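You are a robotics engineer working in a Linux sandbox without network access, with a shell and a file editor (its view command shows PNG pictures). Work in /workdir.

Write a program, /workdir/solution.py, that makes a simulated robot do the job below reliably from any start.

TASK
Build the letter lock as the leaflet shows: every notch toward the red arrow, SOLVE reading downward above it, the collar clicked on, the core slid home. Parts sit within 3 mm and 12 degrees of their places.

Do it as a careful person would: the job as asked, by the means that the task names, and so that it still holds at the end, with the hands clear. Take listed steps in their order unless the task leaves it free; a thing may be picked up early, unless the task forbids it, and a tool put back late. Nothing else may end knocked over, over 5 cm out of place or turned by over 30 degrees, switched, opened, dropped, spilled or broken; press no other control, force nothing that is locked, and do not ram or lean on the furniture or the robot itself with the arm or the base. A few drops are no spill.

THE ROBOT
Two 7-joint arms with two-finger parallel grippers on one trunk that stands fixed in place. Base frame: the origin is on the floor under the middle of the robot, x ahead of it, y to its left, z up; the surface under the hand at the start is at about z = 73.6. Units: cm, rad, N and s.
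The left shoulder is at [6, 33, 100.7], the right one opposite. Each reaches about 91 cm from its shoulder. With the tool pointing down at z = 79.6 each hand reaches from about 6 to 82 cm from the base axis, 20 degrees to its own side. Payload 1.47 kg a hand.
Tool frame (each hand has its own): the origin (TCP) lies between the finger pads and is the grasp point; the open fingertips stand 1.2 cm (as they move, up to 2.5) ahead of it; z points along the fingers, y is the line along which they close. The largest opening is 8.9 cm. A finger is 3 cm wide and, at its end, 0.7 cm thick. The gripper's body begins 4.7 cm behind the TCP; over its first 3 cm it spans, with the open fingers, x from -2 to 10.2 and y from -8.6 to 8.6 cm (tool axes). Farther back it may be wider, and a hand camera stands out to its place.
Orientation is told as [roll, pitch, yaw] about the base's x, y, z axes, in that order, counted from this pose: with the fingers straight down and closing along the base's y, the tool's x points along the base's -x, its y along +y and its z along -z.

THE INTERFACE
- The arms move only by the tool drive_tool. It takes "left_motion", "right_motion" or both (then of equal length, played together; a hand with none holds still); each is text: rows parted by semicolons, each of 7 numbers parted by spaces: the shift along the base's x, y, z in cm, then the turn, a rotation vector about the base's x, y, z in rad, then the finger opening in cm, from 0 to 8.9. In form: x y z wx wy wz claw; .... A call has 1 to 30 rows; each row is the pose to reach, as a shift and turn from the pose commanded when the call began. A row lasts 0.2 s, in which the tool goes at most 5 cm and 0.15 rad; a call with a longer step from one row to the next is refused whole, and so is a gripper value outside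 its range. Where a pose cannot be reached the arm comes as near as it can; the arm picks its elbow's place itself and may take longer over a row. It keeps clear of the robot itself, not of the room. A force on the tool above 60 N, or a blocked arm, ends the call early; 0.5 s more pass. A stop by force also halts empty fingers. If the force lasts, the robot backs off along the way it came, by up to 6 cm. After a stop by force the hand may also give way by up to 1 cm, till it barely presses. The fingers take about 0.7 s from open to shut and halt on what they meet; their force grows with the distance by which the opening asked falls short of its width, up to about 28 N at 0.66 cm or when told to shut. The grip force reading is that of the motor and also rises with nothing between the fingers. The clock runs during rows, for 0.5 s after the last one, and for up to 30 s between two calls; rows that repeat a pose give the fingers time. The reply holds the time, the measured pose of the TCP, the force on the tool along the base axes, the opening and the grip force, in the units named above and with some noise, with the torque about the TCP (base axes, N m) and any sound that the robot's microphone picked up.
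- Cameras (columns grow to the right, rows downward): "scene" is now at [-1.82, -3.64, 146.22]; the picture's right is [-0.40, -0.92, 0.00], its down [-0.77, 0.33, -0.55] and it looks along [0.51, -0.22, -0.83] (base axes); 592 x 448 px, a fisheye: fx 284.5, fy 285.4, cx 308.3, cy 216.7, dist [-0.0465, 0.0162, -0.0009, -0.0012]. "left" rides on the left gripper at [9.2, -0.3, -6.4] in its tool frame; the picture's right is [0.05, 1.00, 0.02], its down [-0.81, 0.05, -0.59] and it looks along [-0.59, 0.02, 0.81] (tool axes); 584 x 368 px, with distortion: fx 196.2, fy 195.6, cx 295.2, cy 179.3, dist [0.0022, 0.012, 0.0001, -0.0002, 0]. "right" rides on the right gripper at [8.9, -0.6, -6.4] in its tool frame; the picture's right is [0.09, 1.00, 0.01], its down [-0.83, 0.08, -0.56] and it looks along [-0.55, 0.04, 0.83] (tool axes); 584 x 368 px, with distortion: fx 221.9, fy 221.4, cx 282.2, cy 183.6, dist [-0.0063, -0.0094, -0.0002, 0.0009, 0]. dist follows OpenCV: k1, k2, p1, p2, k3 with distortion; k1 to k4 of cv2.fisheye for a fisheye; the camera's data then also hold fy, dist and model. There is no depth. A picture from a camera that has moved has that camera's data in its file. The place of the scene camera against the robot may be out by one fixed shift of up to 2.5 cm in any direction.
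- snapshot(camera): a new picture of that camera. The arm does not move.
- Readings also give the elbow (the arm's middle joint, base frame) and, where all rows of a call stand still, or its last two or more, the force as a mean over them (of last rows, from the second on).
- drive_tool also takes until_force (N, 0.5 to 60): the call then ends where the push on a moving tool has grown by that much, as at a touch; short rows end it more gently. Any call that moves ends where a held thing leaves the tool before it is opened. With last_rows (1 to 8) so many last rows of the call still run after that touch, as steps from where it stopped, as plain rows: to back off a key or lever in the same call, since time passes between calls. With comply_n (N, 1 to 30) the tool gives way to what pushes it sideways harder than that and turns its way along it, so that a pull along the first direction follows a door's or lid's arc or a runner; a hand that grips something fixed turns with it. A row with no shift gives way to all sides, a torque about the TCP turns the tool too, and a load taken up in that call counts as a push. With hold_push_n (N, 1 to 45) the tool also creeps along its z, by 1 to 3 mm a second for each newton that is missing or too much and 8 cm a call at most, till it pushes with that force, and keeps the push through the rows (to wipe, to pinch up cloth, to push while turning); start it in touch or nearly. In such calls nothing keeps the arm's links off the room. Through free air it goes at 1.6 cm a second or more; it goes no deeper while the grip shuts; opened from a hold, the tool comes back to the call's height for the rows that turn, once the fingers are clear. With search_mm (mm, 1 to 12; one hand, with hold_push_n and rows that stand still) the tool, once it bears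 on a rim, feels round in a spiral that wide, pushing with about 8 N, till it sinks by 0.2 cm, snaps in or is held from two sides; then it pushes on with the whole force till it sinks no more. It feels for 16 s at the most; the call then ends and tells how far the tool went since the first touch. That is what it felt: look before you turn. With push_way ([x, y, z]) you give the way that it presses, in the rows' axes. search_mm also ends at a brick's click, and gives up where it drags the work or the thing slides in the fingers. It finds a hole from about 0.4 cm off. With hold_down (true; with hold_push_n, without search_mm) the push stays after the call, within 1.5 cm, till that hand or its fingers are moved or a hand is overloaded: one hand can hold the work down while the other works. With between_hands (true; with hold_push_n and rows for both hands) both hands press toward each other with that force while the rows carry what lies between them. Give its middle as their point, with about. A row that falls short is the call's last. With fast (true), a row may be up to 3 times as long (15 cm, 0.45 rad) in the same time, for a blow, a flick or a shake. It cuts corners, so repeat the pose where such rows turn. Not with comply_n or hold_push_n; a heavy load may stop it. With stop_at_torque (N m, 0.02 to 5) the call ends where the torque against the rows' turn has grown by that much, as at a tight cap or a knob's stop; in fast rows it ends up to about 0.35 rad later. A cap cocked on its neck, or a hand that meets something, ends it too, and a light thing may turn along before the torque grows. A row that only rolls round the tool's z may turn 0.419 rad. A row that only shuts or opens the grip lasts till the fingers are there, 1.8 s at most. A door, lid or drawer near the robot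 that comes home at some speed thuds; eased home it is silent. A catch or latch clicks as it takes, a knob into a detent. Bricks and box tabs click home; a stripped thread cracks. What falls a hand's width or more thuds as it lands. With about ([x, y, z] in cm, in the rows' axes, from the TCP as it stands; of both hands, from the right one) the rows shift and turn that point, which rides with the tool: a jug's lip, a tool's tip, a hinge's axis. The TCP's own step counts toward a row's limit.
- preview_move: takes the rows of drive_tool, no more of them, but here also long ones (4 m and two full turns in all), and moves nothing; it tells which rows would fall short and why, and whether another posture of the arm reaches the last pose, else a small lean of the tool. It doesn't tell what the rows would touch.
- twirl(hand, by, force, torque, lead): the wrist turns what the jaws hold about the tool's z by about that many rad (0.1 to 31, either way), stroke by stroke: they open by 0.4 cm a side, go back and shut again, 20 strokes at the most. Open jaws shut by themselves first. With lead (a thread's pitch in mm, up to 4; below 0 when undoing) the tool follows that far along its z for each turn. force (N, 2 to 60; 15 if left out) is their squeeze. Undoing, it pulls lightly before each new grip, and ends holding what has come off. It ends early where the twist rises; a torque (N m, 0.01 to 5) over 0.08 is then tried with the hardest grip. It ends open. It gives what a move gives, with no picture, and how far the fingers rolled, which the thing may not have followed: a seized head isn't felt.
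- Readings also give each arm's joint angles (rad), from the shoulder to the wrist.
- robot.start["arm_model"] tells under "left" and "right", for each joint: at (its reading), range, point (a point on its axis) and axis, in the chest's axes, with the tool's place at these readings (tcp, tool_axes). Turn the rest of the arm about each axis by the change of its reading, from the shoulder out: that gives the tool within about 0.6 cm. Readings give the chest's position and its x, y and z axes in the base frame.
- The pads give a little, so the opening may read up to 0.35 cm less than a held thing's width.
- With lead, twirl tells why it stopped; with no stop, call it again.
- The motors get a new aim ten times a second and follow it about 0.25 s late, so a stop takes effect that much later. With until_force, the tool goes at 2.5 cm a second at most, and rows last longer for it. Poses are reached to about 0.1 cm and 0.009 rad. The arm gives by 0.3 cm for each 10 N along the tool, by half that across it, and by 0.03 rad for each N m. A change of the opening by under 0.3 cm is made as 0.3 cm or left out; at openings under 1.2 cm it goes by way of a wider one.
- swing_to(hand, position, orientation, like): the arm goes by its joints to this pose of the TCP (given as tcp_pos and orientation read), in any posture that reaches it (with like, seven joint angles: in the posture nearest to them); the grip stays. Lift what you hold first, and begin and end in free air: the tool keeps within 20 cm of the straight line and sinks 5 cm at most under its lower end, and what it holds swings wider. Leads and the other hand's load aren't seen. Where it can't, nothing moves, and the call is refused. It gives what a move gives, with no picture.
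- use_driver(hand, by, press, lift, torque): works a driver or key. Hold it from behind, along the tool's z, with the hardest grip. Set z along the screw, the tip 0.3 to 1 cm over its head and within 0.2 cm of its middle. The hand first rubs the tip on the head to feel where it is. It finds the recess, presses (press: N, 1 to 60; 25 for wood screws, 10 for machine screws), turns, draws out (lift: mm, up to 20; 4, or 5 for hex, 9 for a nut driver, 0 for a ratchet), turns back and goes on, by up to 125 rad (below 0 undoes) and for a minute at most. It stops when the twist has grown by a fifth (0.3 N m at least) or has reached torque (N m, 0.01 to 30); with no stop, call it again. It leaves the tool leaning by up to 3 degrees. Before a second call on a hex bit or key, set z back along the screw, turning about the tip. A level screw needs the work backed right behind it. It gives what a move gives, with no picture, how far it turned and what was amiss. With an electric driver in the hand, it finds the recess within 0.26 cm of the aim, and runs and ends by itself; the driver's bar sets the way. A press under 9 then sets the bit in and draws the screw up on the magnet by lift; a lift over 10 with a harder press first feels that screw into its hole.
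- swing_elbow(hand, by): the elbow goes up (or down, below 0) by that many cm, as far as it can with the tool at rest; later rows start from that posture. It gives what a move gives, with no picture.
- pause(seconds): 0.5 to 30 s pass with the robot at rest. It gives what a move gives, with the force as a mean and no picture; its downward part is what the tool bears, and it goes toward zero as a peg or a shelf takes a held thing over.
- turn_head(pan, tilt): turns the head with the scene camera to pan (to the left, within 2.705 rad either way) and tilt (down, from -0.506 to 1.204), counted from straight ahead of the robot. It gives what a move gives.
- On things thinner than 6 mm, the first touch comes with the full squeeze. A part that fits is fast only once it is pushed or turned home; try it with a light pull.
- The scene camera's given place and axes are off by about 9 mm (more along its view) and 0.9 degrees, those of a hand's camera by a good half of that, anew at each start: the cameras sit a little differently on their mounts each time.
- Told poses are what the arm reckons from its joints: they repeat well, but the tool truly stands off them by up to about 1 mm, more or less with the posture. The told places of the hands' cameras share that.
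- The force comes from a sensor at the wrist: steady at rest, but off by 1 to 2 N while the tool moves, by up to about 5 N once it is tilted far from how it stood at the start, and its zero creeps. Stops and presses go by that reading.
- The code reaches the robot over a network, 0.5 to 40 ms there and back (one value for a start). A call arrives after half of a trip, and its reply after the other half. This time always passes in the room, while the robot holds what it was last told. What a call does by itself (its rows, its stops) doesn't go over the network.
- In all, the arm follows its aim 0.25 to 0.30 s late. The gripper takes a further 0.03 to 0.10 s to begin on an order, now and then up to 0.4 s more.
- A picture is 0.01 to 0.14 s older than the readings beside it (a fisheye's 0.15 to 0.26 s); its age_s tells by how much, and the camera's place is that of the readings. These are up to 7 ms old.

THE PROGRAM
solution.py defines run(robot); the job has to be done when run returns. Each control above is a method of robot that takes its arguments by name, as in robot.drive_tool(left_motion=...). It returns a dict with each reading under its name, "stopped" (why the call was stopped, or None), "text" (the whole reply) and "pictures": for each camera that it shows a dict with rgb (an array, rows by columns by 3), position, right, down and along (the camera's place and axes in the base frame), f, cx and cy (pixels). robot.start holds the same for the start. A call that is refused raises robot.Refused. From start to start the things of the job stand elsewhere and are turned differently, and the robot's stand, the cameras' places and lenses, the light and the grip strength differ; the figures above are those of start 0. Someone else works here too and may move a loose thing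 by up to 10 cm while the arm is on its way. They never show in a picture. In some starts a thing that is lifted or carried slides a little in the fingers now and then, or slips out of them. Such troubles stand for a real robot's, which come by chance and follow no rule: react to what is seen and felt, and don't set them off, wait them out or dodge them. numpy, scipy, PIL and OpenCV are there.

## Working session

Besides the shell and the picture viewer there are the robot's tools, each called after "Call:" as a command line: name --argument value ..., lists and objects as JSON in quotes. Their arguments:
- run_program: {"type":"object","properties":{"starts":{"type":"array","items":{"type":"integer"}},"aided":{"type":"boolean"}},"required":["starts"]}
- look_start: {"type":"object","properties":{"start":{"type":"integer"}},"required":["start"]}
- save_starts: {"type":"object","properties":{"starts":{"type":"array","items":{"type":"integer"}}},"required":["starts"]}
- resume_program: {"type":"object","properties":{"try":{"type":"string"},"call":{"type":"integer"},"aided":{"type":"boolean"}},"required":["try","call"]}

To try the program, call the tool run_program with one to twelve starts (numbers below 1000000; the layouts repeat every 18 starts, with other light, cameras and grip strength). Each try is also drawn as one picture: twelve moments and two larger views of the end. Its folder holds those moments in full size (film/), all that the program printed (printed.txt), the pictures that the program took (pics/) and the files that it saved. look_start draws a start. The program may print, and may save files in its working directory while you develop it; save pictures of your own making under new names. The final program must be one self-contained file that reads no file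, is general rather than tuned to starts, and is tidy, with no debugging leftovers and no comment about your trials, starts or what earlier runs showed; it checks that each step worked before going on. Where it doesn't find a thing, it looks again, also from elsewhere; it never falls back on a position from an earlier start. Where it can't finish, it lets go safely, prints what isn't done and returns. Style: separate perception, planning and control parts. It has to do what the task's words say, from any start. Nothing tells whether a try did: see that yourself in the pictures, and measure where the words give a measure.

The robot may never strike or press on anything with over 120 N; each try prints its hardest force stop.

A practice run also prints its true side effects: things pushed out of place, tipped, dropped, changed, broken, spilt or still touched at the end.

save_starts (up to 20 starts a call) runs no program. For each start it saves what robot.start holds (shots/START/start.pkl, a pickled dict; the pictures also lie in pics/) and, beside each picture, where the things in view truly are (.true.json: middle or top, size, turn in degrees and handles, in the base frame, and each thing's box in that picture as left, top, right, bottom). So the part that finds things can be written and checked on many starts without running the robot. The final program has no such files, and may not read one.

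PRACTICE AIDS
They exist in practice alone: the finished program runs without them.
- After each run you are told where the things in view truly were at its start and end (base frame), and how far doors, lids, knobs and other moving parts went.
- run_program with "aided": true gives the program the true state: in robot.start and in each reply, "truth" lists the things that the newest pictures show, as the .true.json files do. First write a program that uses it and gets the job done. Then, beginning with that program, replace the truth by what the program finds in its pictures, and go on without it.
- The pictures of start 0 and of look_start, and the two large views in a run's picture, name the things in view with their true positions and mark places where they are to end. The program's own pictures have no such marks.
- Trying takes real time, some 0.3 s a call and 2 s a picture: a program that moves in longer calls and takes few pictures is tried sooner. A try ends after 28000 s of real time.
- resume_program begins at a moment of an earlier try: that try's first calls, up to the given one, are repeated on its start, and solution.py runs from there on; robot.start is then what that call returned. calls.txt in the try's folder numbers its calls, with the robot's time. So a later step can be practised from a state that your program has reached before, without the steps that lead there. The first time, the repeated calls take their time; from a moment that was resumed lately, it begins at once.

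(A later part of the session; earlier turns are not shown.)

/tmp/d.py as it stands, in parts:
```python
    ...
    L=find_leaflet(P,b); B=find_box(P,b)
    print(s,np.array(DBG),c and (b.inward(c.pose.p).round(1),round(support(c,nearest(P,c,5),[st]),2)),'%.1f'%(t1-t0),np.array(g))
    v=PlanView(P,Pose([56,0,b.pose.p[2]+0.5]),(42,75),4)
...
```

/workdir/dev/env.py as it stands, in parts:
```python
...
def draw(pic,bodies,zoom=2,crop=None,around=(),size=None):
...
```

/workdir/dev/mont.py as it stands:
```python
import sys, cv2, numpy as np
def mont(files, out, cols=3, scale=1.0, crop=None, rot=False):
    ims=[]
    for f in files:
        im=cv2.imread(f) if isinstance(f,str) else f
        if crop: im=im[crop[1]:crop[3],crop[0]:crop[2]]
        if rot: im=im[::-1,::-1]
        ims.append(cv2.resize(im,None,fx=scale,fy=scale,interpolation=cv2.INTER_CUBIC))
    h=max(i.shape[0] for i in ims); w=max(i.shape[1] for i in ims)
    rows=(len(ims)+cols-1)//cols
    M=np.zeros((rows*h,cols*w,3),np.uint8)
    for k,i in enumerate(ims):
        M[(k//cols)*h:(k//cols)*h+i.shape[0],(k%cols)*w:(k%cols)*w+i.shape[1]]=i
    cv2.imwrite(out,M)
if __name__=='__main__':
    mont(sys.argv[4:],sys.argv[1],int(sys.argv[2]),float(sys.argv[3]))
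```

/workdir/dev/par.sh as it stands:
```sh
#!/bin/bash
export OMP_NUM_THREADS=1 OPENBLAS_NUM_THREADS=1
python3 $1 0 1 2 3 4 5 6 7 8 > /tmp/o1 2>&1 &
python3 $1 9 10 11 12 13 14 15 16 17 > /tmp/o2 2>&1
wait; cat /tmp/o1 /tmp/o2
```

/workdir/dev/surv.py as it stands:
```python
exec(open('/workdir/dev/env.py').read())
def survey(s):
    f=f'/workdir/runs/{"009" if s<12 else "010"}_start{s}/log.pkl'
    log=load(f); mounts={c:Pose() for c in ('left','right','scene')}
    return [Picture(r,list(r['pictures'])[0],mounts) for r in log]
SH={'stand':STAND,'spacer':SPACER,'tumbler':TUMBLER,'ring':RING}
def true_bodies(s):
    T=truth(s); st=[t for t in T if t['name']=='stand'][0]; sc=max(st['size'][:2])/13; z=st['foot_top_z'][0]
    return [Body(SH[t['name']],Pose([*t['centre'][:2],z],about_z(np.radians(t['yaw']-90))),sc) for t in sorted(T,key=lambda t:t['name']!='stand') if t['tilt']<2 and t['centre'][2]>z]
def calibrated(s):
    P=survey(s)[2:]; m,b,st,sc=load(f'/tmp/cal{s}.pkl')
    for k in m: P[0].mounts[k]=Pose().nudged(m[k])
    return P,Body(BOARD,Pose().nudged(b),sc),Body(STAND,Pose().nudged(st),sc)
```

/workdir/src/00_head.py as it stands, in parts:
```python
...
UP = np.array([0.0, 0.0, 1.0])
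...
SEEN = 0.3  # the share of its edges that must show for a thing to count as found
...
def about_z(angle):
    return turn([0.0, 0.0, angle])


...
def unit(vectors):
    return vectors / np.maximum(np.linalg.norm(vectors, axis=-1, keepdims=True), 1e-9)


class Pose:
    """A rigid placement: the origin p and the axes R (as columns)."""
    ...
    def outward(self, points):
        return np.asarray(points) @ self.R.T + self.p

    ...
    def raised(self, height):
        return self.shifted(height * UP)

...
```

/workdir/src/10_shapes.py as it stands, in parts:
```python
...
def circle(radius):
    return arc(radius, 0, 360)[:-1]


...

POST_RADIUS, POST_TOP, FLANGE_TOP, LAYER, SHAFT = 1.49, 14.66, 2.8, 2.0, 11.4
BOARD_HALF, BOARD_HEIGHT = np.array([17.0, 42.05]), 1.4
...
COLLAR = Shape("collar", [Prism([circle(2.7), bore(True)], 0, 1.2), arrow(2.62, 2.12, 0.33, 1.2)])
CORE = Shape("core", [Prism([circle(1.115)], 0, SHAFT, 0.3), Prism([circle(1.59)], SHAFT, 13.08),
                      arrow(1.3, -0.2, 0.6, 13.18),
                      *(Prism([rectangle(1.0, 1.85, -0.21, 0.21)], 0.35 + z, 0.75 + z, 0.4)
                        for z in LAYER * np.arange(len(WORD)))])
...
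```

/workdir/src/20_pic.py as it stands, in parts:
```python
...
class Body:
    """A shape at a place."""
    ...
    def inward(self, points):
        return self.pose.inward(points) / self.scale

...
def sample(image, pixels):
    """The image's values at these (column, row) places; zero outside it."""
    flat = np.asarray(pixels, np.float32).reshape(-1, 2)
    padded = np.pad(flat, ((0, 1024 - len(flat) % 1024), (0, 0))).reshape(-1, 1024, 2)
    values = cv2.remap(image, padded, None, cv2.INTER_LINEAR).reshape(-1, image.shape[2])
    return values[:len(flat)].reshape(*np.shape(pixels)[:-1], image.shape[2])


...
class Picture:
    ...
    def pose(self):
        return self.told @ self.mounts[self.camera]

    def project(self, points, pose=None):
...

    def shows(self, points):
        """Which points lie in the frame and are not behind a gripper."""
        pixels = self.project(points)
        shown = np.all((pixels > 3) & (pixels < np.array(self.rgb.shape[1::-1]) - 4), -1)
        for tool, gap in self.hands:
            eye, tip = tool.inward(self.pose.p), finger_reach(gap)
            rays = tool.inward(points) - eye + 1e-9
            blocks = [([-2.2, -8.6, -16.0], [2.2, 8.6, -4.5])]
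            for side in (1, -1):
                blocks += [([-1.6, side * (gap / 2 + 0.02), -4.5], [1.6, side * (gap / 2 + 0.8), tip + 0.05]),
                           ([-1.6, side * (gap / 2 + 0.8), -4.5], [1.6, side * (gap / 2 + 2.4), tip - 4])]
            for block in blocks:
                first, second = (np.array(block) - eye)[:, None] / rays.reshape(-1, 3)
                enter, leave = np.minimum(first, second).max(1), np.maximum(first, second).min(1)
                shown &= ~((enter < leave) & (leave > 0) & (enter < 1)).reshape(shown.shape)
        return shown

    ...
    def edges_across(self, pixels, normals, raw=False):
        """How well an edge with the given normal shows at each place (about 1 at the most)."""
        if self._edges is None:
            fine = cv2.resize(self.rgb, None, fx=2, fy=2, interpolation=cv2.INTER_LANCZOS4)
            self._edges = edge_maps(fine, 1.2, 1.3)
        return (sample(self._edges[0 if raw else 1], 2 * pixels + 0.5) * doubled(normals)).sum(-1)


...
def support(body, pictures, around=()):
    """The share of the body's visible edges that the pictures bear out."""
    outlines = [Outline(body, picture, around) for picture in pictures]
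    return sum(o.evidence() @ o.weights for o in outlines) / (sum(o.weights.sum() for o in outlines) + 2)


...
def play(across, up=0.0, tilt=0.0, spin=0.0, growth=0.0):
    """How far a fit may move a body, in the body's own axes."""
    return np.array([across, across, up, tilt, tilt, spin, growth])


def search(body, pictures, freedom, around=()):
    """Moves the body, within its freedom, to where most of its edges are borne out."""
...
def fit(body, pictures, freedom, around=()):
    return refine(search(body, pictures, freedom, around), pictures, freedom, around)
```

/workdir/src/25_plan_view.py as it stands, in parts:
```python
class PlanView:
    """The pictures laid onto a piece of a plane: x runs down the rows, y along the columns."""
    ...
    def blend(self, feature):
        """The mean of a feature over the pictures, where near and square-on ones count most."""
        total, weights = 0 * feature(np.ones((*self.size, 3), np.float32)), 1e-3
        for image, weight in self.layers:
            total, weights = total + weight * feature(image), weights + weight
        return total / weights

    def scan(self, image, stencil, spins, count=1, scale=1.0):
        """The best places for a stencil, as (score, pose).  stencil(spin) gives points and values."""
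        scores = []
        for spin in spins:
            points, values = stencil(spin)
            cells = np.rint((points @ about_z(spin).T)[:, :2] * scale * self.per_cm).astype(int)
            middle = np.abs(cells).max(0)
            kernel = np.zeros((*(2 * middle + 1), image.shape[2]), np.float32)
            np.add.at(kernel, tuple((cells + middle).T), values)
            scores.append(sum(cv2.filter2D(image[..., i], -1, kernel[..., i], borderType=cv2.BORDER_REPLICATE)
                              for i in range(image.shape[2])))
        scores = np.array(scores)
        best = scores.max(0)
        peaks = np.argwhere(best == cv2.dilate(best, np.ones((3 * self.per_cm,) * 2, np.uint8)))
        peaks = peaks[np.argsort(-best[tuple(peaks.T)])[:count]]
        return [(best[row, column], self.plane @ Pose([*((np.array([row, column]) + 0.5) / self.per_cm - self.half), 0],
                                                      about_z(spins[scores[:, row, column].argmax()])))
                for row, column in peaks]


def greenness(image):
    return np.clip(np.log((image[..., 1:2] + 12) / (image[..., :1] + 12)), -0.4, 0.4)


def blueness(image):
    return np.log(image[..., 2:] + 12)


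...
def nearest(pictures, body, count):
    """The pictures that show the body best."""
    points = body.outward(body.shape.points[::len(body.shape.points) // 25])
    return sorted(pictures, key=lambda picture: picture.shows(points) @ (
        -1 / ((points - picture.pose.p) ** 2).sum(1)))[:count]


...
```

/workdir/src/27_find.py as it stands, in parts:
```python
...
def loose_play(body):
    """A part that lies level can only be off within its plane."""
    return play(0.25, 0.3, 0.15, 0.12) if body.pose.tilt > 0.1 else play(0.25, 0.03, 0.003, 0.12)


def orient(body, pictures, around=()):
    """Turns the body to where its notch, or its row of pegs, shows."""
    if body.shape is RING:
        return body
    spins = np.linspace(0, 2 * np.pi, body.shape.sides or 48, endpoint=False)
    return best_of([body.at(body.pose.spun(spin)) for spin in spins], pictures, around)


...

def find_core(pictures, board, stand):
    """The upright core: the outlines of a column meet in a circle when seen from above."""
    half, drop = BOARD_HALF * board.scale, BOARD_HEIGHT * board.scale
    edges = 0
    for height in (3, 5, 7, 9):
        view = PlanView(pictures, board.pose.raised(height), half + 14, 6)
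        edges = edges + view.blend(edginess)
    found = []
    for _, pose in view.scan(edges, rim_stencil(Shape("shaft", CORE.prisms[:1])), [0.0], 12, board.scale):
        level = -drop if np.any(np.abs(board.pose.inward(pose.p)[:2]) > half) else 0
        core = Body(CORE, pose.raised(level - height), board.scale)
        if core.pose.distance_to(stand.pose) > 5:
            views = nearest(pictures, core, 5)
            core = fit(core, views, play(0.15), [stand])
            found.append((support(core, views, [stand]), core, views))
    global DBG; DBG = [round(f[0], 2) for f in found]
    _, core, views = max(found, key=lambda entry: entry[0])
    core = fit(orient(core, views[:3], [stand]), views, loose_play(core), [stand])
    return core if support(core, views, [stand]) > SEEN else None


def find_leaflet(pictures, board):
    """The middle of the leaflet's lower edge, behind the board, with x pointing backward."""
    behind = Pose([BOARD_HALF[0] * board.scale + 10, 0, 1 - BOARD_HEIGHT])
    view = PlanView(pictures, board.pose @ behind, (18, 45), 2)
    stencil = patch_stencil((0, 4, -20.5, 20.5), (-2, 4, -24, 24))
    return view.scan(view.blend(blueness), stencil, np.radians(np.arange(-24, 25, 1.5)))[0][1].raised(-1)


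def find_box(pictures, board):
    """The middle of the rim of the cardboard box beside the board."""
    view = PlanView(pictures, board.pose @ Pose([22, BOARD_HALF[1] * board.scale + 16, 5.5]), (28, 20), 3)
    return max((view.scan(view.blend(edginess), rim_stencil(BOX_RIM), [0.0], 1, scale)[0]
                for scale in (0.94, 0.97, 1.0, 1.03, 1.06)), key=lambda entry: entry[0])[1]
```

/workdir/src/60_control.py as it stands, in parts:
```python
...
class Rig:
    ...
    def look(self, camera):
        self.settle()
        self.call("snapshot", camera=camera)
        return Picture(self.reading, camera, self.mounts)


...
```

```bash
cd /workdir && python3 - <<'EOF'
f='/workdir/src/27_find.py'; s=open(f).read()
a=s.index('def find_core'); b=s.index('def find_leaflet')
s=s[:a]+'''def column_votes(picture, feet, radius, height):
    """How well both sides of an upright column show, for each of these places of its foot."""
    bearing, dip = np.meshgrid(np.arange(-3.4, 3.4, 0.0025), np.arange(0, 1.5, 0.015))
    rays = np.dstack([np.cos(bearing), np.sin(bearing), -np.tan(dip)])
    pixels = picture.project(picture.pose.p + rays)
    normals = unit(np.gradient(pixels, axis=0)[..., ::-1] * [1, -1])
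    summed = np.cumsum(picture.edges_across(pixels, normals), axis=0, dtype=np.float32)[..., None]
    x, y, z = np.moveaxis(feet - picture.pose.p, -1, 0)
    distance = np.hypot(x, y) + 1e-3
    top, foot = (np.clip(np.arctan2(-z - level, distance), 0, 1.45) / 0.015 for level in (height, 0))
    sides = [(np.arctan2(y, x) + side * radius / distance + 3.4) / 0.0025 for side in (1, -1)]
    votes = [sample(summed, np.dstack([side, foot])) - sample(summed, np.dstack([side, top])) for side in sides]
    return np.clip(np.array(votes)[..., 0] / (foot - top + 5), 0, None).prod(0) ** 0.5


def find_core(pictures, board, stand):
    """The core where it stands upright, on the board or beside it."""
    half = BOARD_HALF * board.scale
    x, y = np.meshgrid(*(np.arange(-h - 14, h + 14, 0.125) for h in half))
    beside = (np.abs(x) > half[0]) | (np.abs(y) > half[1])
    feet = board.pose.outward(np.dstack([x, y, -BOARD_HEIGHT * board.scale * beside]))
    votes = sum(column_votes(picture, feet, SHAFT_RADIUS * board.scale, SHAFT * board.scale) for picture in pictures)
    votes[np.linalg.norm(feet - stand.pose.p, axis=-1) < 6] = 0
    found = []
    for cell in peaks(votes, 16, 6):
        core = Body(CORE, Pose(feet[cell]), board.scale)
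        views = nearest(pictures, core, 5)
        core = fit(core, views, play(0.15), [stand])
        found.append((support(core, views, [stand]), core, views))
    global DBG; DBG = [round(f[0], 2) for f in found] + [votes[c] for c in peaks(votes, 16, 3)]
    _, core, views = max(found, key=lambda entry: entry[0])
    core = fit(orient(core, views[:3], [stand]), views, loose_play(core), [stand])
    return core if support(core, views, [stand]) > SEEN else None


'''+s[b:]
open(f,'w').write(s)
f='/workdir/src/10_shapes.py'; s=open(f).read()
s=s.replace("POST_RADIUS, POST_TOP, FLANGE_TOP, LAYER, SHAFT = 1.49, 14.66, 2.8, 2.0, 11.4","POST_RADIUS, POST_TOP, FLANGE_TOP, LAYER = 1.49, 14.66, 2.8, 2.0\nSHAFT_RADIUS, SHAFT = 1.115, 11.4").replace("circle(1.115)","circle(SHAFT_RADIUS)")
open(f,'w').write(s)
f='/workdir/src/25_plan_view.py'; s=open(f).read()
a=s.index('        scores = np.array(scores)'); b=s.index('def greenness')
s=s[:a]+'''        best, which = np.max(scores, axis=0), np.argmax(scores, axis=0)
        return [(best[cell], self.plane @ Pose([*(np.add(cell, 0.5) / self.per_cm - self.half), 0],
                                               about_z(spins[which[cell]])))
                for cell in peaks(best, 3 * self.per_cm, count)]


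def peaks(scores, apart, count):
    """The cells of the highest local maxima."""
    cells = np.argwhere(scores == cv2.dilate(scores, np.ones((apart, apart), np.uint8)))
    return [tuple(cell) for cell in cells[np.argsort(-scores[tuple(cells.T)])[:count]]]


'''+s[b:]
open(f,'w').write(s)
EOF
rm /tmp/c[0-9]*.png; dev/par.sh /tmp/d.py | cut -c1-150; python3 dev/mont.py /tmp/a.png 3 0.9 /tmp/m{0..17}.png;  python3 dev/mont.py /tmp/b.png 6 1 /tmp/c[0-9]*.png
```

```text
0 [0.39  0.04  0.08  0.1   0.09  0.01  3.269 0.89  0.89 ] (array([13.5, -6.4, -0. ]), np.float64(0.48)) 2.3 [-0.91 -0.86 -0.61 -0.57 -0.48 -0.02]
1 [ 0.37   0.18   0.12   0.05   0.04  -0.01   2.997  1.399  0.831] (array([10.2, -6.2,  0. ]), np.float64(0.44)) 2.1 [-0.68 -0.63 -0.62 -0.58 -0.5  -0
2 [0.41  0.02  0.04  0.1   0.07  0.09  2.791 0.946 0.933] (array([14.2, -3.6, -0. ]), np.float64(0.47)) 2.1 [-0.72 -0.69 -0.66 -0.64 -0.62 -0.04]
3 [0.32  0.14  0.02  0.07  0.04  0.07  2.097 1.239 1.064] (array([-6.3, 17.3,  0. ]), np.float64(0.4)) 2.1 [-0.91 -0.88 -0.82 -0.78 -0.76 -0.05]
4 [ 0.53   0.09  -0.01   0.07   0.07   0.01   3.264  1.171  0.907] (array([16.5,  4.6,  0. ]), np.float64(0.56)) 2.0 [-0.72 -0.72 -0.62 -0.6  -0.59 -0
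5 [0.39  0.14  0.15  0.02  0.11  0.01  3.465 1.028 1.003] (array([ 14.9, -12.7,  -0. ]), np.float64(0.48)) 2.2 [-0.64 -0.63 -0.62 -0.59 -0.58 -0.1 ]
6 [0.36  0.09  0.07  0.09  0.01  0.06  2.974 0.977 0.823] (array([-15.8, -12.4,   0. ]), np.float64(0.45)) 2.1 [-0.39 -0.39 -0.36 -0.33 -0.33 -0.17]
7 [0.28  0.13  0.09  0.15  0.1   0.09  3.567 1.308 1.153] (array([-10.7,   2.4,   0. ]), np.float64(0.47)) 2.0 [-0.94 -0.71 -0.69 -0.66 -0.62  0.02]
8 [0.26  0.08  0.01  0.05  0.01  0.    2.896 0.952 0.928] (array([-12.5,   1.7,   0. ]), np.float64(0.46)) 2.0 [-0.57 -0.55 -0.54 -0.53 -0.49 -0.12]
9 [ 0.44   0.11  -0.01   0.09   0.01   0.07   3.082  0.94   0.734] (array([ 7.7,  0.8, -0. ]), np.float64(0.49)) 2.2 [-0.83 -0.67 -0.57 -0.54 -0.41  0
10 [0.5   0.1   0.11  0.09  0.09  0.07  2.673 1.033 0.868] (array([14.6, 21.6,  0.1]), np.float64(0.57)) 2.0 [-0.66 -0.61 -0.54 -0.53 -0.52 -0.24]
11 [0.41  0.09  0.08  0.1   0.09  0.07  3.258 1.24  1.068] (array([14.4, -0.5,  0. ]), np.float64(0.48)) 2.1 [-0.73 -0.65 -0.58 -0.58 -0.49 -0.07]
12 [0.23  0.16  0.05  0.01  0.02  0.03  2.95  1.428 1.025] (array([-9.5, -9.5,  0. ]), np.float64(0.38)) 2.2 [-0.61 -0.6  -0.56 -0.48 -0.4  -0.04]
13 [ 0.46   0.14   0.14   0.03   0.06  -0.     3.169  1.004  0.981] (array([ 9. , -2.7, -0. ]), np.float64(0.57)) 2.0 [-0.64 -0.62 -0.62 -0.57 -0.4  -
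14 [0.39  0.17  0.04  0.01  0.02  0.04  2.551 1.303 1.097] (array([11.6, -5. ,  0. ]), np.float64(0.49)) 2.1 [-0.98 -0.86 -0.72 -0.63 -0.59 -0.12]
15 [ 0.17   0.13  -0.     0.11   0.07   0.13   1.427  1.276  1.18 ] None 1.9 [-0.8  -0.78 -0.69 -0.6  -0.52 -0.16]
16 [0.44  0.13  0.14  0.11  0.11  0.09  3.12  1.261 1.13 ] (array([ 15.2, -11.9,   0. ]), np.float64(0.54)) 1.9 [-1.22 -1.13 -0.92 -0.84 -0.75  0.02]
17 [0.27  0.09  0.02  0.02  0.09  0.03  3.26  0.938 0.922] (array([-5.4, -9.9, -0. ]), np.float64(0.45)) 2.0 [-0.71 -0.68 -0.67 -0.67 -0.56 -0.02]
```

View /tmp/a.png

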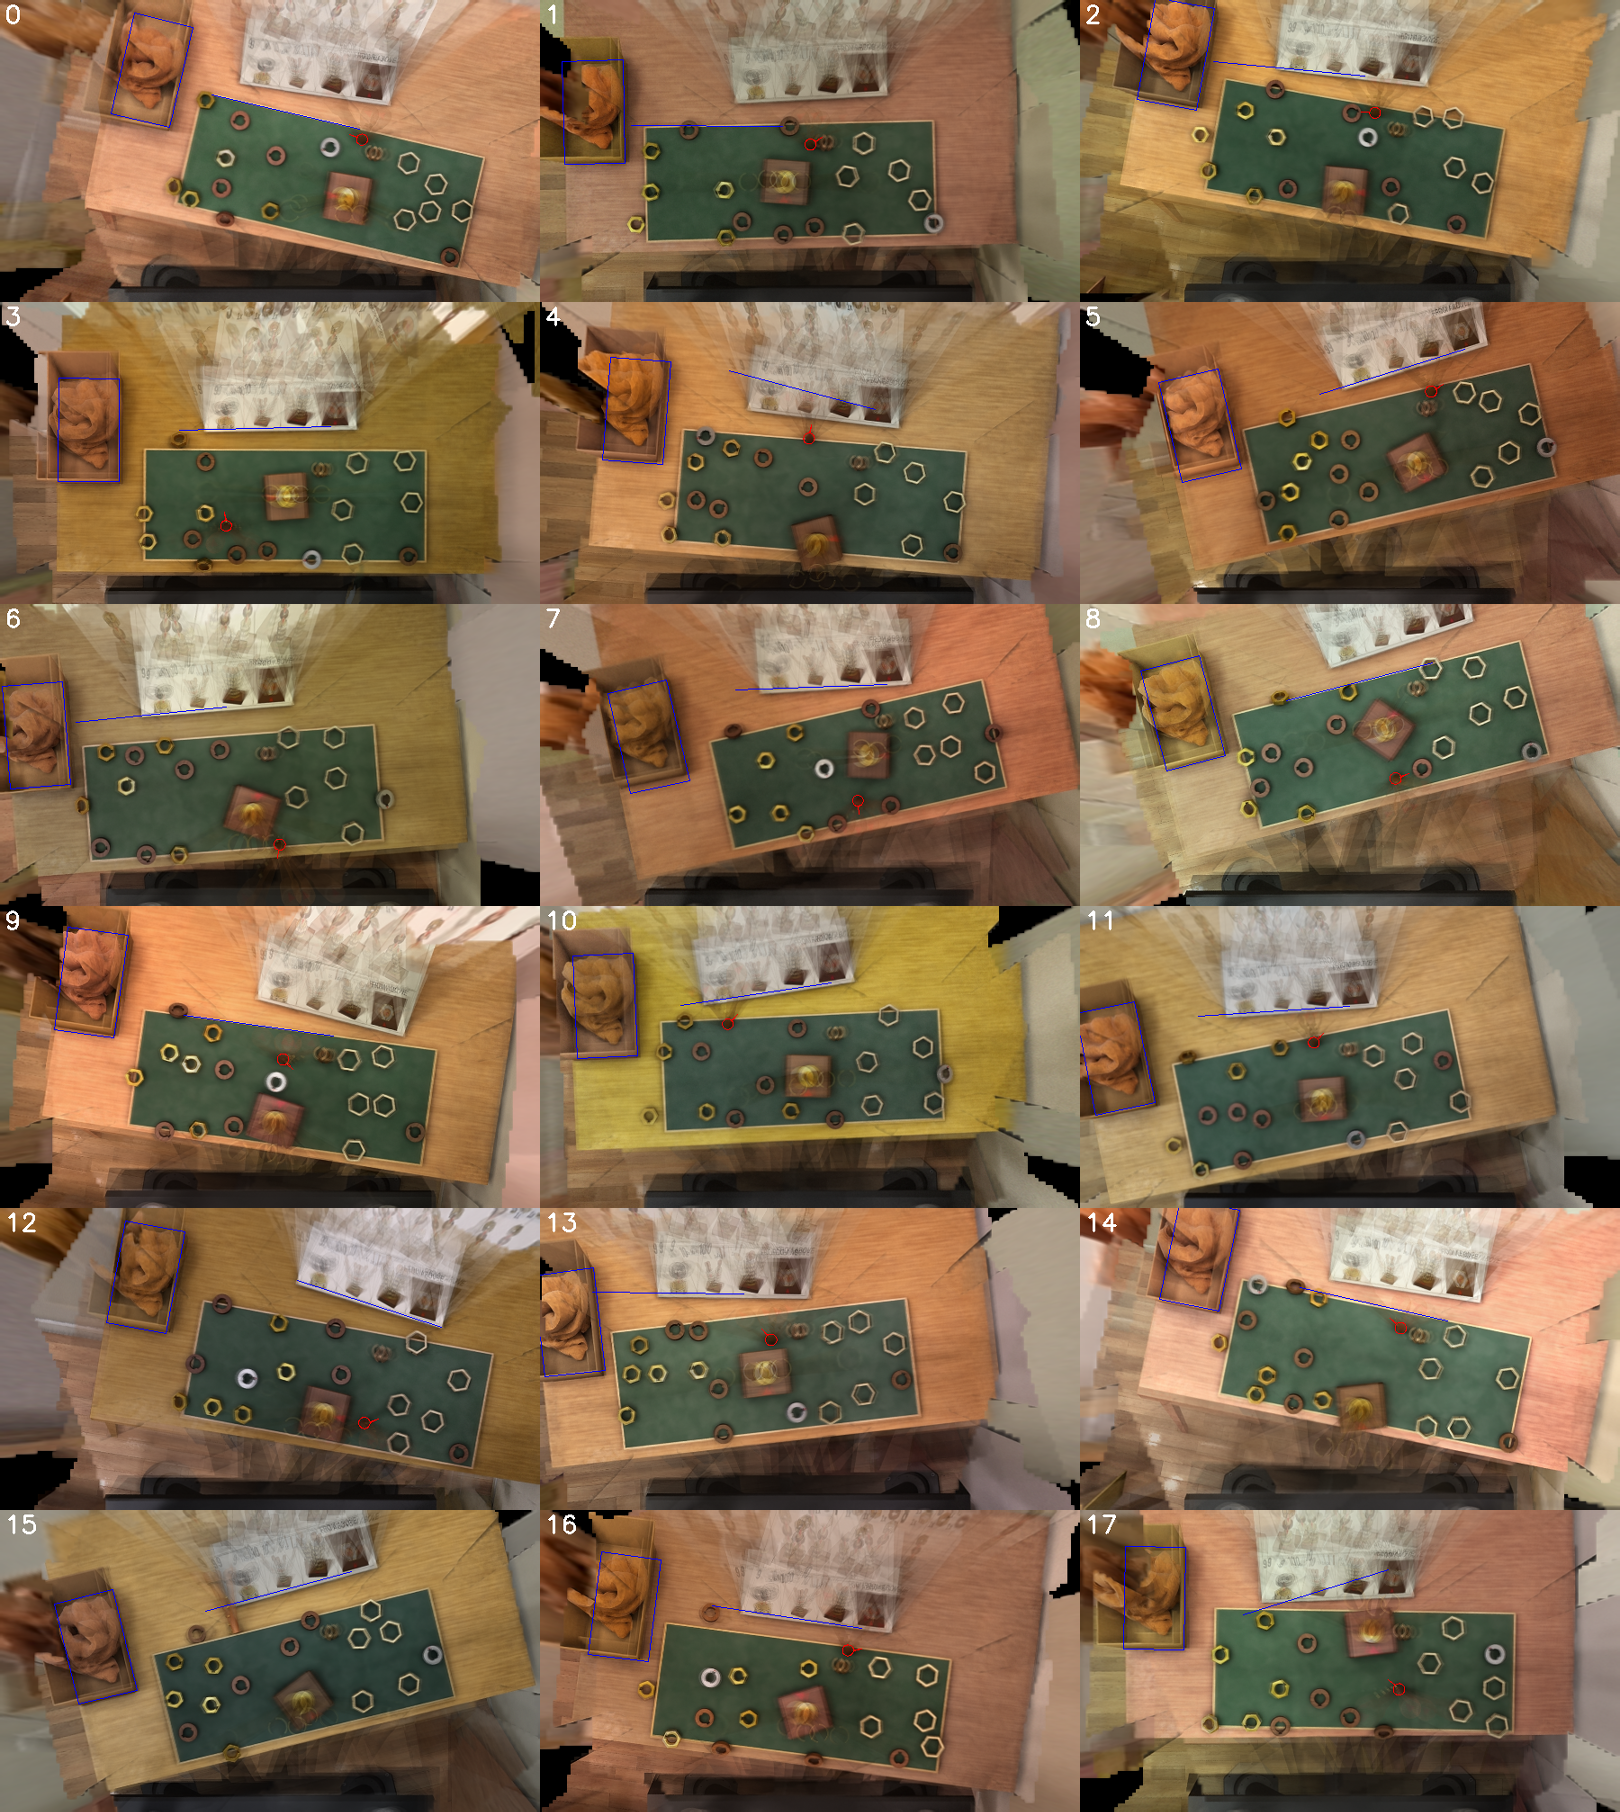

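View /tmp/b.png

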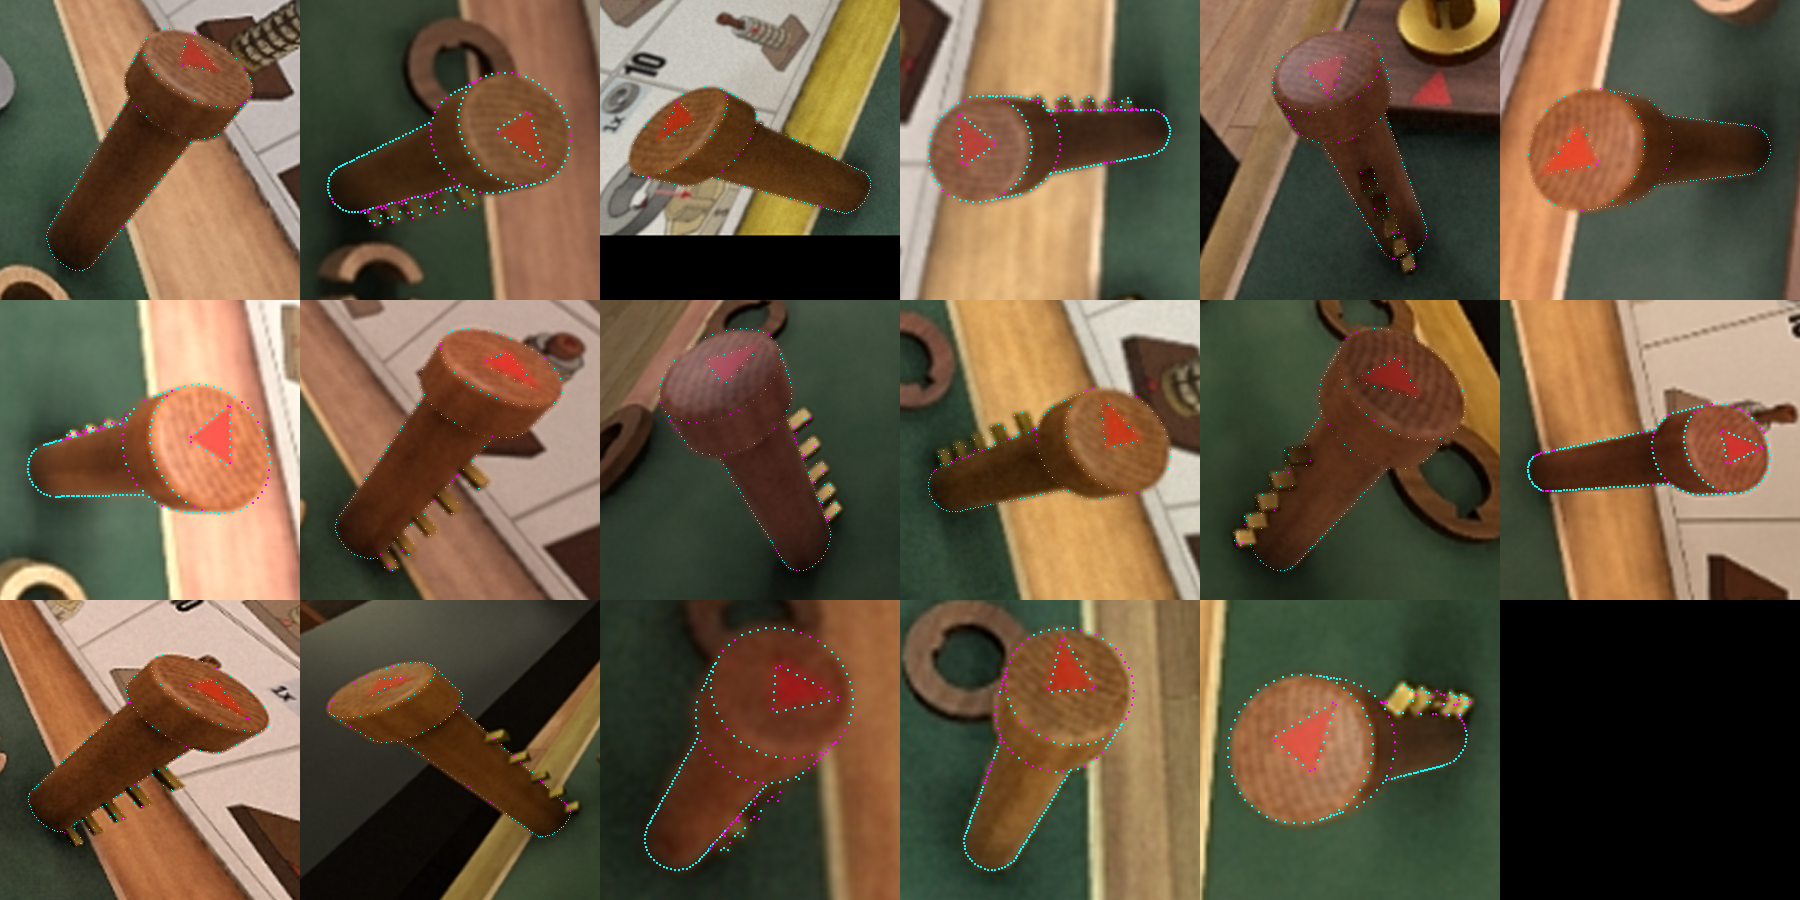

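```bash
cd /workdir && cat > /tmp/c.py <<'EOF'
exec(open('/workdir/dev/surv.py').read())
P,b,st=calibrated(15)
k=Body(CORE,Pose([65,10.5,b.pose.p[2]-1.3]),b.scale*1.2)
ims=[draw(p,[],crop=k,size=400) for p in nearest(P,k,8)]
mont(ims,'/tmp/a.png',4)
EOF
python3 /tmp/c.py
```

```text
(no output)
```

View /tmp/a.png

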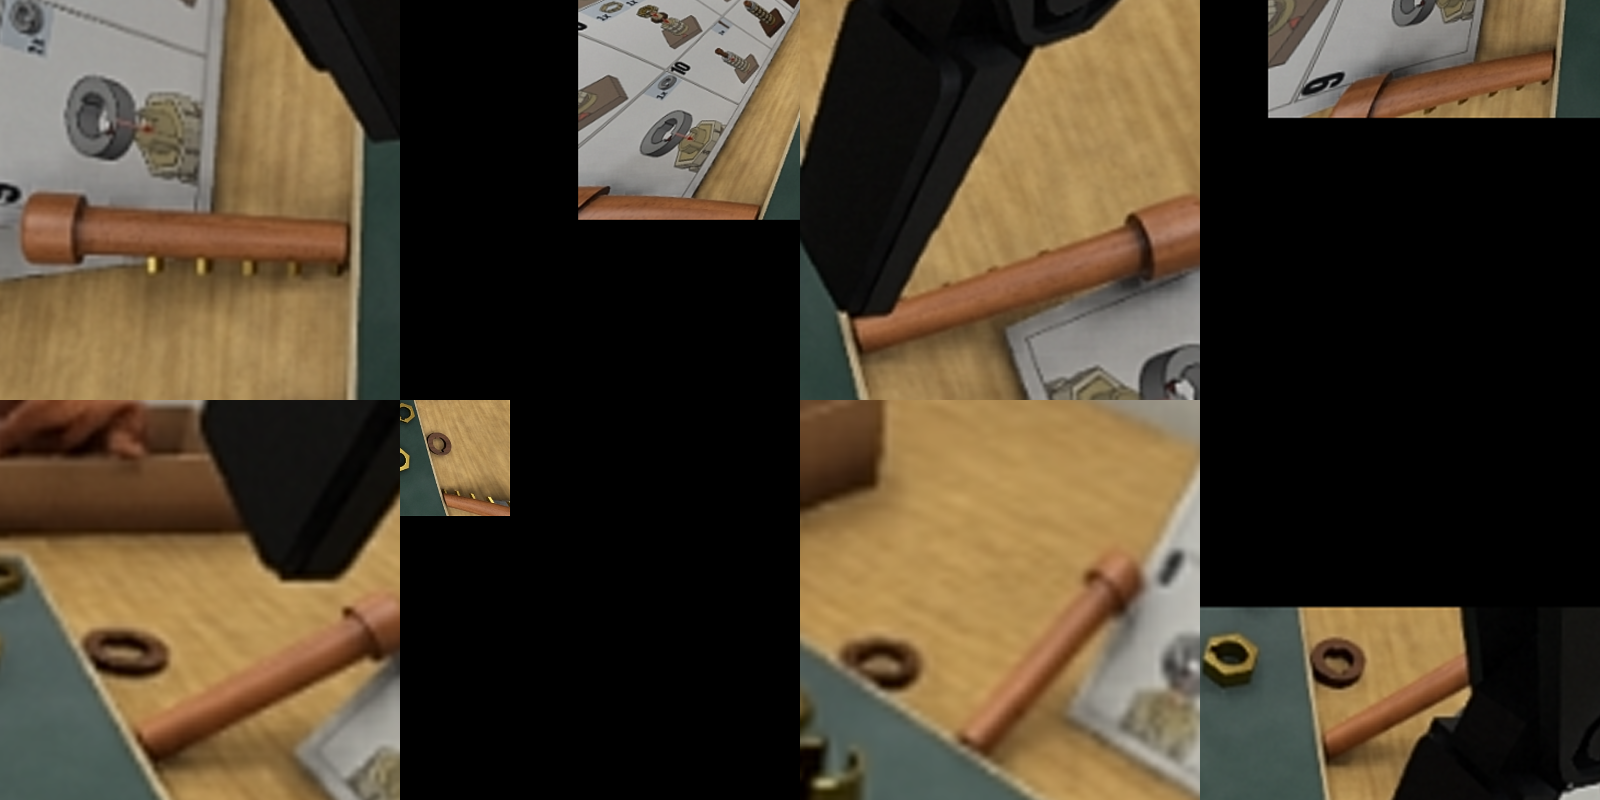

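```bash
cd /workdir && cp src/27_find.py dev/find_column_old.py && python3 - <<'EOF'
import cv2
im=cv2.imread('/workdir/shots/15/pics/000_scene.png'); cv2.imwrite('/tmp/a.png',cv2.resize(im[40:260,120:480],None,fx=2.2,fy=2.2,interpolation=cv2.INTER_CUBIC))
f='/workdir/src/27_find.py'; s=open(f).read()
a=s.index('def column_votes'); b=s.index('def find_box')
s=s[:a]+'''def rods_in(picture, radius):
    """Middle and direction of each rod of this radius that two lines in the picture might outline."""
    detector, rods = cv2.createLineSegmentDetector(quant=1.0), []
    for channel in (picture.rgb[..., 0], picture.rgb[..., 1]):
        lines = detector.detect(np.sqrt(255 * channel).astype(np.uint8))[0]
        ends = np.zeros((0, 2, 2)) if lines is None else lines.reshape(-1, 2, 2)
        rays = picture.rays(ends[np.linalg.norm(ends[:, 0] - ends[:, 1], axis=1) > 18])
        middles, planes = unit(rays.sum(1)), unit(np.cross(rays[:, 0], rays[:, 1]))
        for i, j in np.argwhere(np.triu((middles @ middles.T > 0.98) & (np.abs(planes @ planes.T) > 0.9), 1)):
            other = planes[j] * np.sign(planes[i] @ planes[j])
            ray = unit(middles[i] + middles[j])
            distance = 2 * radius / (abs(ray @ (planes[i] - other)) + 1e-6)
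            rods.append((picture.pose.p + distance * ray, unit(np.cross(planes[i], other))))
    return rods


def find_core(pictures, board, stand):
    """The core, however it stands, leans or lies: a rod on which several pictures agree."""
    rods = np.reshape([rod for picture in pictures for rod in rods_in(picture, SHAFT_RADIUS * board.scale)], (-1, 2, 3))
    about = np.all(np.abs(board.pose.inward(rods[:, 0]) - 4 * UP) < [*BOARD_HALF + 12, 6], axis=1)
    middles, axes = rods[about & (np.linalg.norm(stand.pose.inward(rods[:, 0])[:, :2], axis=1) > 5)].swapaxes(0, 1)
    offsets = middles - middles[:, None]
    alike = ((np.linalg.norm(np.cross(offsets, axes[:, None]), axis=-1) < 1.5)
             & (np.linalg.norm(offsets, axis=-1) < 4) & (np.abs(axes @ axes.T) > 0.96))
    best = (SEEN, None)
    global DBG; DBG = [len(middles)]
    for i in np.argsort(-alike.sum(1))[:25]:
        axis = np.sign(axes[alike[i]] @ axes[i]) @ axes[alike[i]]
        for way in (axis, -axis):
            pose = Pose(middles[alike[i]].mean(0), Rotation.align_vectors(way, UP)[0].as_matrix())
            core = Body(CORE, pose @ Pose(-SHAFT / 2 * board.scale * UP), board.scale)
            if pose.tilt < 2.0:
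                views = nearest(pictures, core, 4)
                core = fit(search(core, views, play(1.0, 2.5, 0.12), [stand]), views, play(0.3, 1.0, 0.04), [stand])
                if support(core, views, [stand]) > SEEN / 2:
                    core = fit(orient(core, views[:3], [stand]), views, play(0.2, 0.2, 0.02, 0.12), [stand])
                    best = max(best, (support(core, views, [stand]), core), key=lambda entry: entry[0])
        DBG += [alike[i].sum(), round(best[0], 2)]
        if best[0] > 1.2 * SEEN:
            break
    return best[1]


def find_leaflet(pictures, board):
    """The middle of the leaflet's lower edge, behind the board, with x pointing backward."""
    behind = Pose([BOARD_HALF[0] * board.scale + 14, 0, 0.5 - BOARD_HEIGHT])
    view = PlanView(pictures, board.pose @ behind, (13, 45), 2)
    x, y = np.meshgrid([-1.5, -1, -0.5, 0.5, 1, 1.5], np.arange(-20.5, 20.5, 0.25))
    stencil = np.c_[x.ravel(), y.ravel(), 0 * x.ravel()], np.sign(x).reshape(-1, 1)
    return view.scan(view.blend(blueness), lambda spin: stencil, np.radians(np.arange(-24, 25, 1)))[0][1].raised(-0.5)


'''+s[b:]
open(f,'w').write(s)
f='/workdir/src/25_plan_view.py'; s=open(f).read()
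s=s.replace("np.log(image[..., 2:] + 12)","np.log((image[..., 2:] + 12) / (image[..., :1] + 12))")
open(f,'w').write(s)
f='/workdir/src/20_pic.py'; s=open(f).read()
s=s.replace('''    def shows(self''','''    def rays(self, pixels):
        """The directions in which these pixels look."""
        local = np.insert((pixels - self.centre) / self.focal, 2, 1, axis=-1)
        for _ in range(6):
            local[..., :2] += 0.8 * (pixels - self.project(local, Pose())) / self.focal
        return unit(local @ self.pose.R.T)

    def shows(self''')
open(f,'w').write(s)
EOF
sed -i 's/,np.array(g))/,b.inward(L.p).round(1),np.degrees(L.yaw-b.pose.yaw).round())/; s/(b.inward(c.pose.p).round(1),/(b.inward(c.pose.p).round(1),round(float(c.pose.tilt),3),/' /tmp/d.py
rm /tmp/c[0-9]*.png; dev/par.sh /tmp/d.py | cut -c1-190; python3 dev/mont.py /tmp/b.png 3 0.7 /tmp/m{0..17}.png
```

```text
0 [1113.    15.     0.3   14.     0.3   14.     0.3   14.     0.3   13.     0.3   12.     0.3   12.     0.3   11.     0.3   11.     0.3   10.     0.3   10.     0.3   10.
    0.3   10.     0.3   10.     0.3   10.     0.3   10.     0.3   10.     0.3   10.     0.3   10.     0.3    9.     0.3    9.     0.3    9.     0.3    9.     0.3    9.
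    0.3    9.     0.3] None 7.6 [24.   9.6 -1.5] 4.0
1 [1395.    21.     0.3   21.     0.3   20.     0.3   19.     0.3   19.     0.3   18.     0.3   17.     0.3   17.     0.3   16.     0.3   16.     0.3   16.     0.3   15.
    0.3   15.     0.3   15.     0.3   15.     0.3   15.     0.3   15.     0.3   15.     0.3   15.     0.3   15.     0.3   15.     0.3   14.     0.3   14.     0.3   14.
    0.3   14.     0.3] None 6.1 [24.  -6.  -1.5] 2.0
2 [1740.    21.     0.3   17.     0.3   16.     0.3   16.     0.3   15.     0.3   15.     0.3   15.     0.3   15.     0.3   15.     0.3   15.     0.3   14.     0.3   14.
    0.3   14.     0.3   14.     0.3   14.     0.3   14.     0.3   14.     0.3   13.     0.3   13.     0.3   13.     0.3   13.     0.3   13.     0.3   13.     0.3   13.
    0.3   13.     0.3] None 6.7 [24.1  5.  -1.5] 3.0
3 [1261.     24.      0.3    23.      0.3    21.      0.31   21.      0.31   19.      0.31   19.      0.31   18.      0.31   18.      0.31   18.      0.31   17.      0.31
   17.      0.31   17.      0.31   15.      0.31   15.      0.31   15.      0.31   15.      0.31   15.      0.31   14.      0.31   14.      0.31   14.      0.31   14.
    0.31   14.      0.31   13.      0.31   13.      0.31   13.      0.31] (array([16.4,  7.2,  7. ]), 1.377, np.float64(0.16)) 7.9 [23.1  0.8 -1.5] 1.0
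4 [1395.    22.     0.3   20.     0.3   20.     0.3   18.     0.3   17.     0.3   17.     0.3   17.     0.3   16.     0.3   16.     0.3   16.     0.3   15.     0.3   15.
    0.3   15.     0.3   15.     0.3   14.     0.3   14.     0.3   14.     0.3   14.     0.3   13.     0.3   13.     0.3   13.     0.3   13.     0.3   13.     0.3   13.
    0.3   13.     0.3] None 8.3 [23.6  1.8 -1.5] -3.0
5 [1185.     11.      0.3    11.      0.3    10.      0.3     9.      0.3     9.      0.3     9.      0.3     9.      0.3     9.      0.3     9.      0.3     8.      0.3
    8.      0.32    8.      0.32    8.      0.32    8.      0.33    8.      0.33    7.      0.33    7.      0.33    7.      0.33    7.      0.33    7.      0.33    7.
    0.33    7.      0.33    7.      0.33    7.      0.33    7.      0.33] (array([-19.3,  -8.6,  -1.8]), 1.59, np.float64(0.31)) 8.3 [23.4 -9.4 -1.4] 4.0
6 [1265.     15.      0.3    15.      0.3    15.      0.3    15.      0.3    15.      0.3    14.      0.3    14.      0.3    14.      0.48] (array([-15.8, -12.5,   0.1]), 0.013, np.float64(0
7 [1162.    14.     0.3   12.     0.3   12.     0.3   12.     0.3   11.     0.3   11.     0.3   11.     0.3   11.     0.3   11.     0.3   10.     0.3   10.     0.3   10.
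    0.3   10.     0.3   10.     0.3   10.     0.3   10.     0.3   10.     0.3   10.     0.3   10.     0.3   10.     0.3   10.     0.3   10.     0.3    9.     0.3    9.
    0.3    9.     0.3] None 7.1 [24.2  1.3 -1.5] -10.0
8 [1240.    12.     0.3   12.     0.3   12.     0.3   12.     0.3   12.     0.3   11.     0.3   11.     0.3   10.     0.3   10.     0.3   10.     0.3   10.     0.3   10.
    0.3   10.     0.3   10.     0.3    9.     0.3    9.     0.3    9.     0.3    9.     0.3    9.     0.3    9.     0.3    9.     0.3    8.     0.3    8.     0.3    8.
    0.3    8.     0.3] None 4.2 [24.3 -8.9 -1.4] 4.0
9 [1981.    22.     0.3   21.     0.3   20.     0.3   19.     0.3   19.     0.3   19.     0.3   18.     0.3   18.     0.3   18.     0.3   18.     0.3   17.     0.3   17.
    0.3   17.     0.3   17.     0.3   17.     0.3   17.     0.3   17.     0.3   16.     0.3   16.     0.3   16.     0.3   16.     0.3   16.     0.3   16.     0.3   16.
    0.3   16.     0.3] None 4.1 [ 21.8 -11.4  -1.4] -7.0
10 [890.     9.     0.3    8.     0.58] (array([14.6, 21.6,  0.2]), 0.004, np.float64(0.58)) 1.5 [24.3  5.7 -1.5] 6.0
11 [1159.    18.     0.3   18.     0.3   18.     0.3   17.     0.3   17.     0.3   17.     0.3   16.     0.3   16.     0.3   16.     0.3   16.     0.3   16.     0.3   16.
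    0.3   15.     0.3   15.     0.3   15.     0.3   15.     0.3   14.     0.3   14.     0.3   14.     0.3   14.     0.3   14.     0.3   14.     0.3   14.     0.3   14.
    0.3   14.     0.3] None 6.5 [25.2  2.9 -1.5] -8.0
12 [1288.    16.     0.3   16.     0.3   16.     0.3   14.     0.3   14.     0.3   14.     0.3   14.     0.3   14.     0.3   14.     0.3   14.     0.3   13.     0.3   13.
    0.3   12.     0.3   12.     0.3   12.     0.3   12.     0.3   12.     0.3   12.     0.3   12.     0.3   12.     0.3   11.     0.3   11.     0.3   11.     0.3   11.
    0.3   11.     0.3] None 3.8 [24.4 -4.3 -1.4] -7.0
13 [1800.    37.     0.3   35.     0.3   31.     0.3   31.     0.3   30.     0.3   29.     0.3   29.     0.3   29.     0.3   29.     0.3   29.     0.3   29.     0.3   28.
    0.3   28.     0.3   27.     0.3   27.     0.3   27.     0.3   25.     0.3   25.     0.3   25.     0.3   24.     0.3   24.     0.3   24.     0.3   24.     0.3   24.
    0.3   22.     0.3] None 4.4 [22.8  5.8 -1.4] -8.0
14 [1415.     17.      0.3    13.      0.3    13.      0.3    13.      0.3    13.      0.3    12.      0.3    12.      0.3    11.      0.3    11.      0.3    11.      0.3
   11.      0.3    10.      0.3    10.      0.3    10.      0.3    10.      0.3    10.      0.44] (array([-16.6, -12.2,   1.8]), 1.661, np.float64(0.45)) 7.2 [22.8 -2.8 -1.4] 2.0
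15 [1897.    24.     0.3   22.     0.3   21.     0.3   21.     0.3   21.     0.3   21.     0.3   20.     0.3   20.     0.3   20.     0.3   20.     0.3   19.     0.3   19.
    0.3   18.     0.3   18.     0.3   17.     0.3   17.     0.3   17.     0.3   17.     0.3   16.     0.3   16.     0.3   16.     0.3   16.     0.3   15.     0.3   15.
    0.3   14.     0.3] None 9.2 [26.3 -7.1 -1.5] 2.0
16 [1604.     17.      0.39] (array([-17.9,   5.2,   0.5]), 1.517, np.float64(0.34)) 2.3 [22.5 -0.8 -1.5] 0.0
17 [1454.    34.     0.3   31.     0.3   30.     0.3   30.     0.3   29.     0.3   29.     0.3   29.     0.3   29.     0.3   28.     0.3   27.     0.3   27.     0.3   27.
    0.3   27.     0.3   27.     0.3   26.     0.3   26.     0.3   26.     0.3   26.     0.3   26.     0.3   26.     0.3   26.     0.3   25.     0.3   24.     0.3   24.
    0.3   23.     0.3] None 14.6 [20.3  6.8 -1.4] 3.0
```

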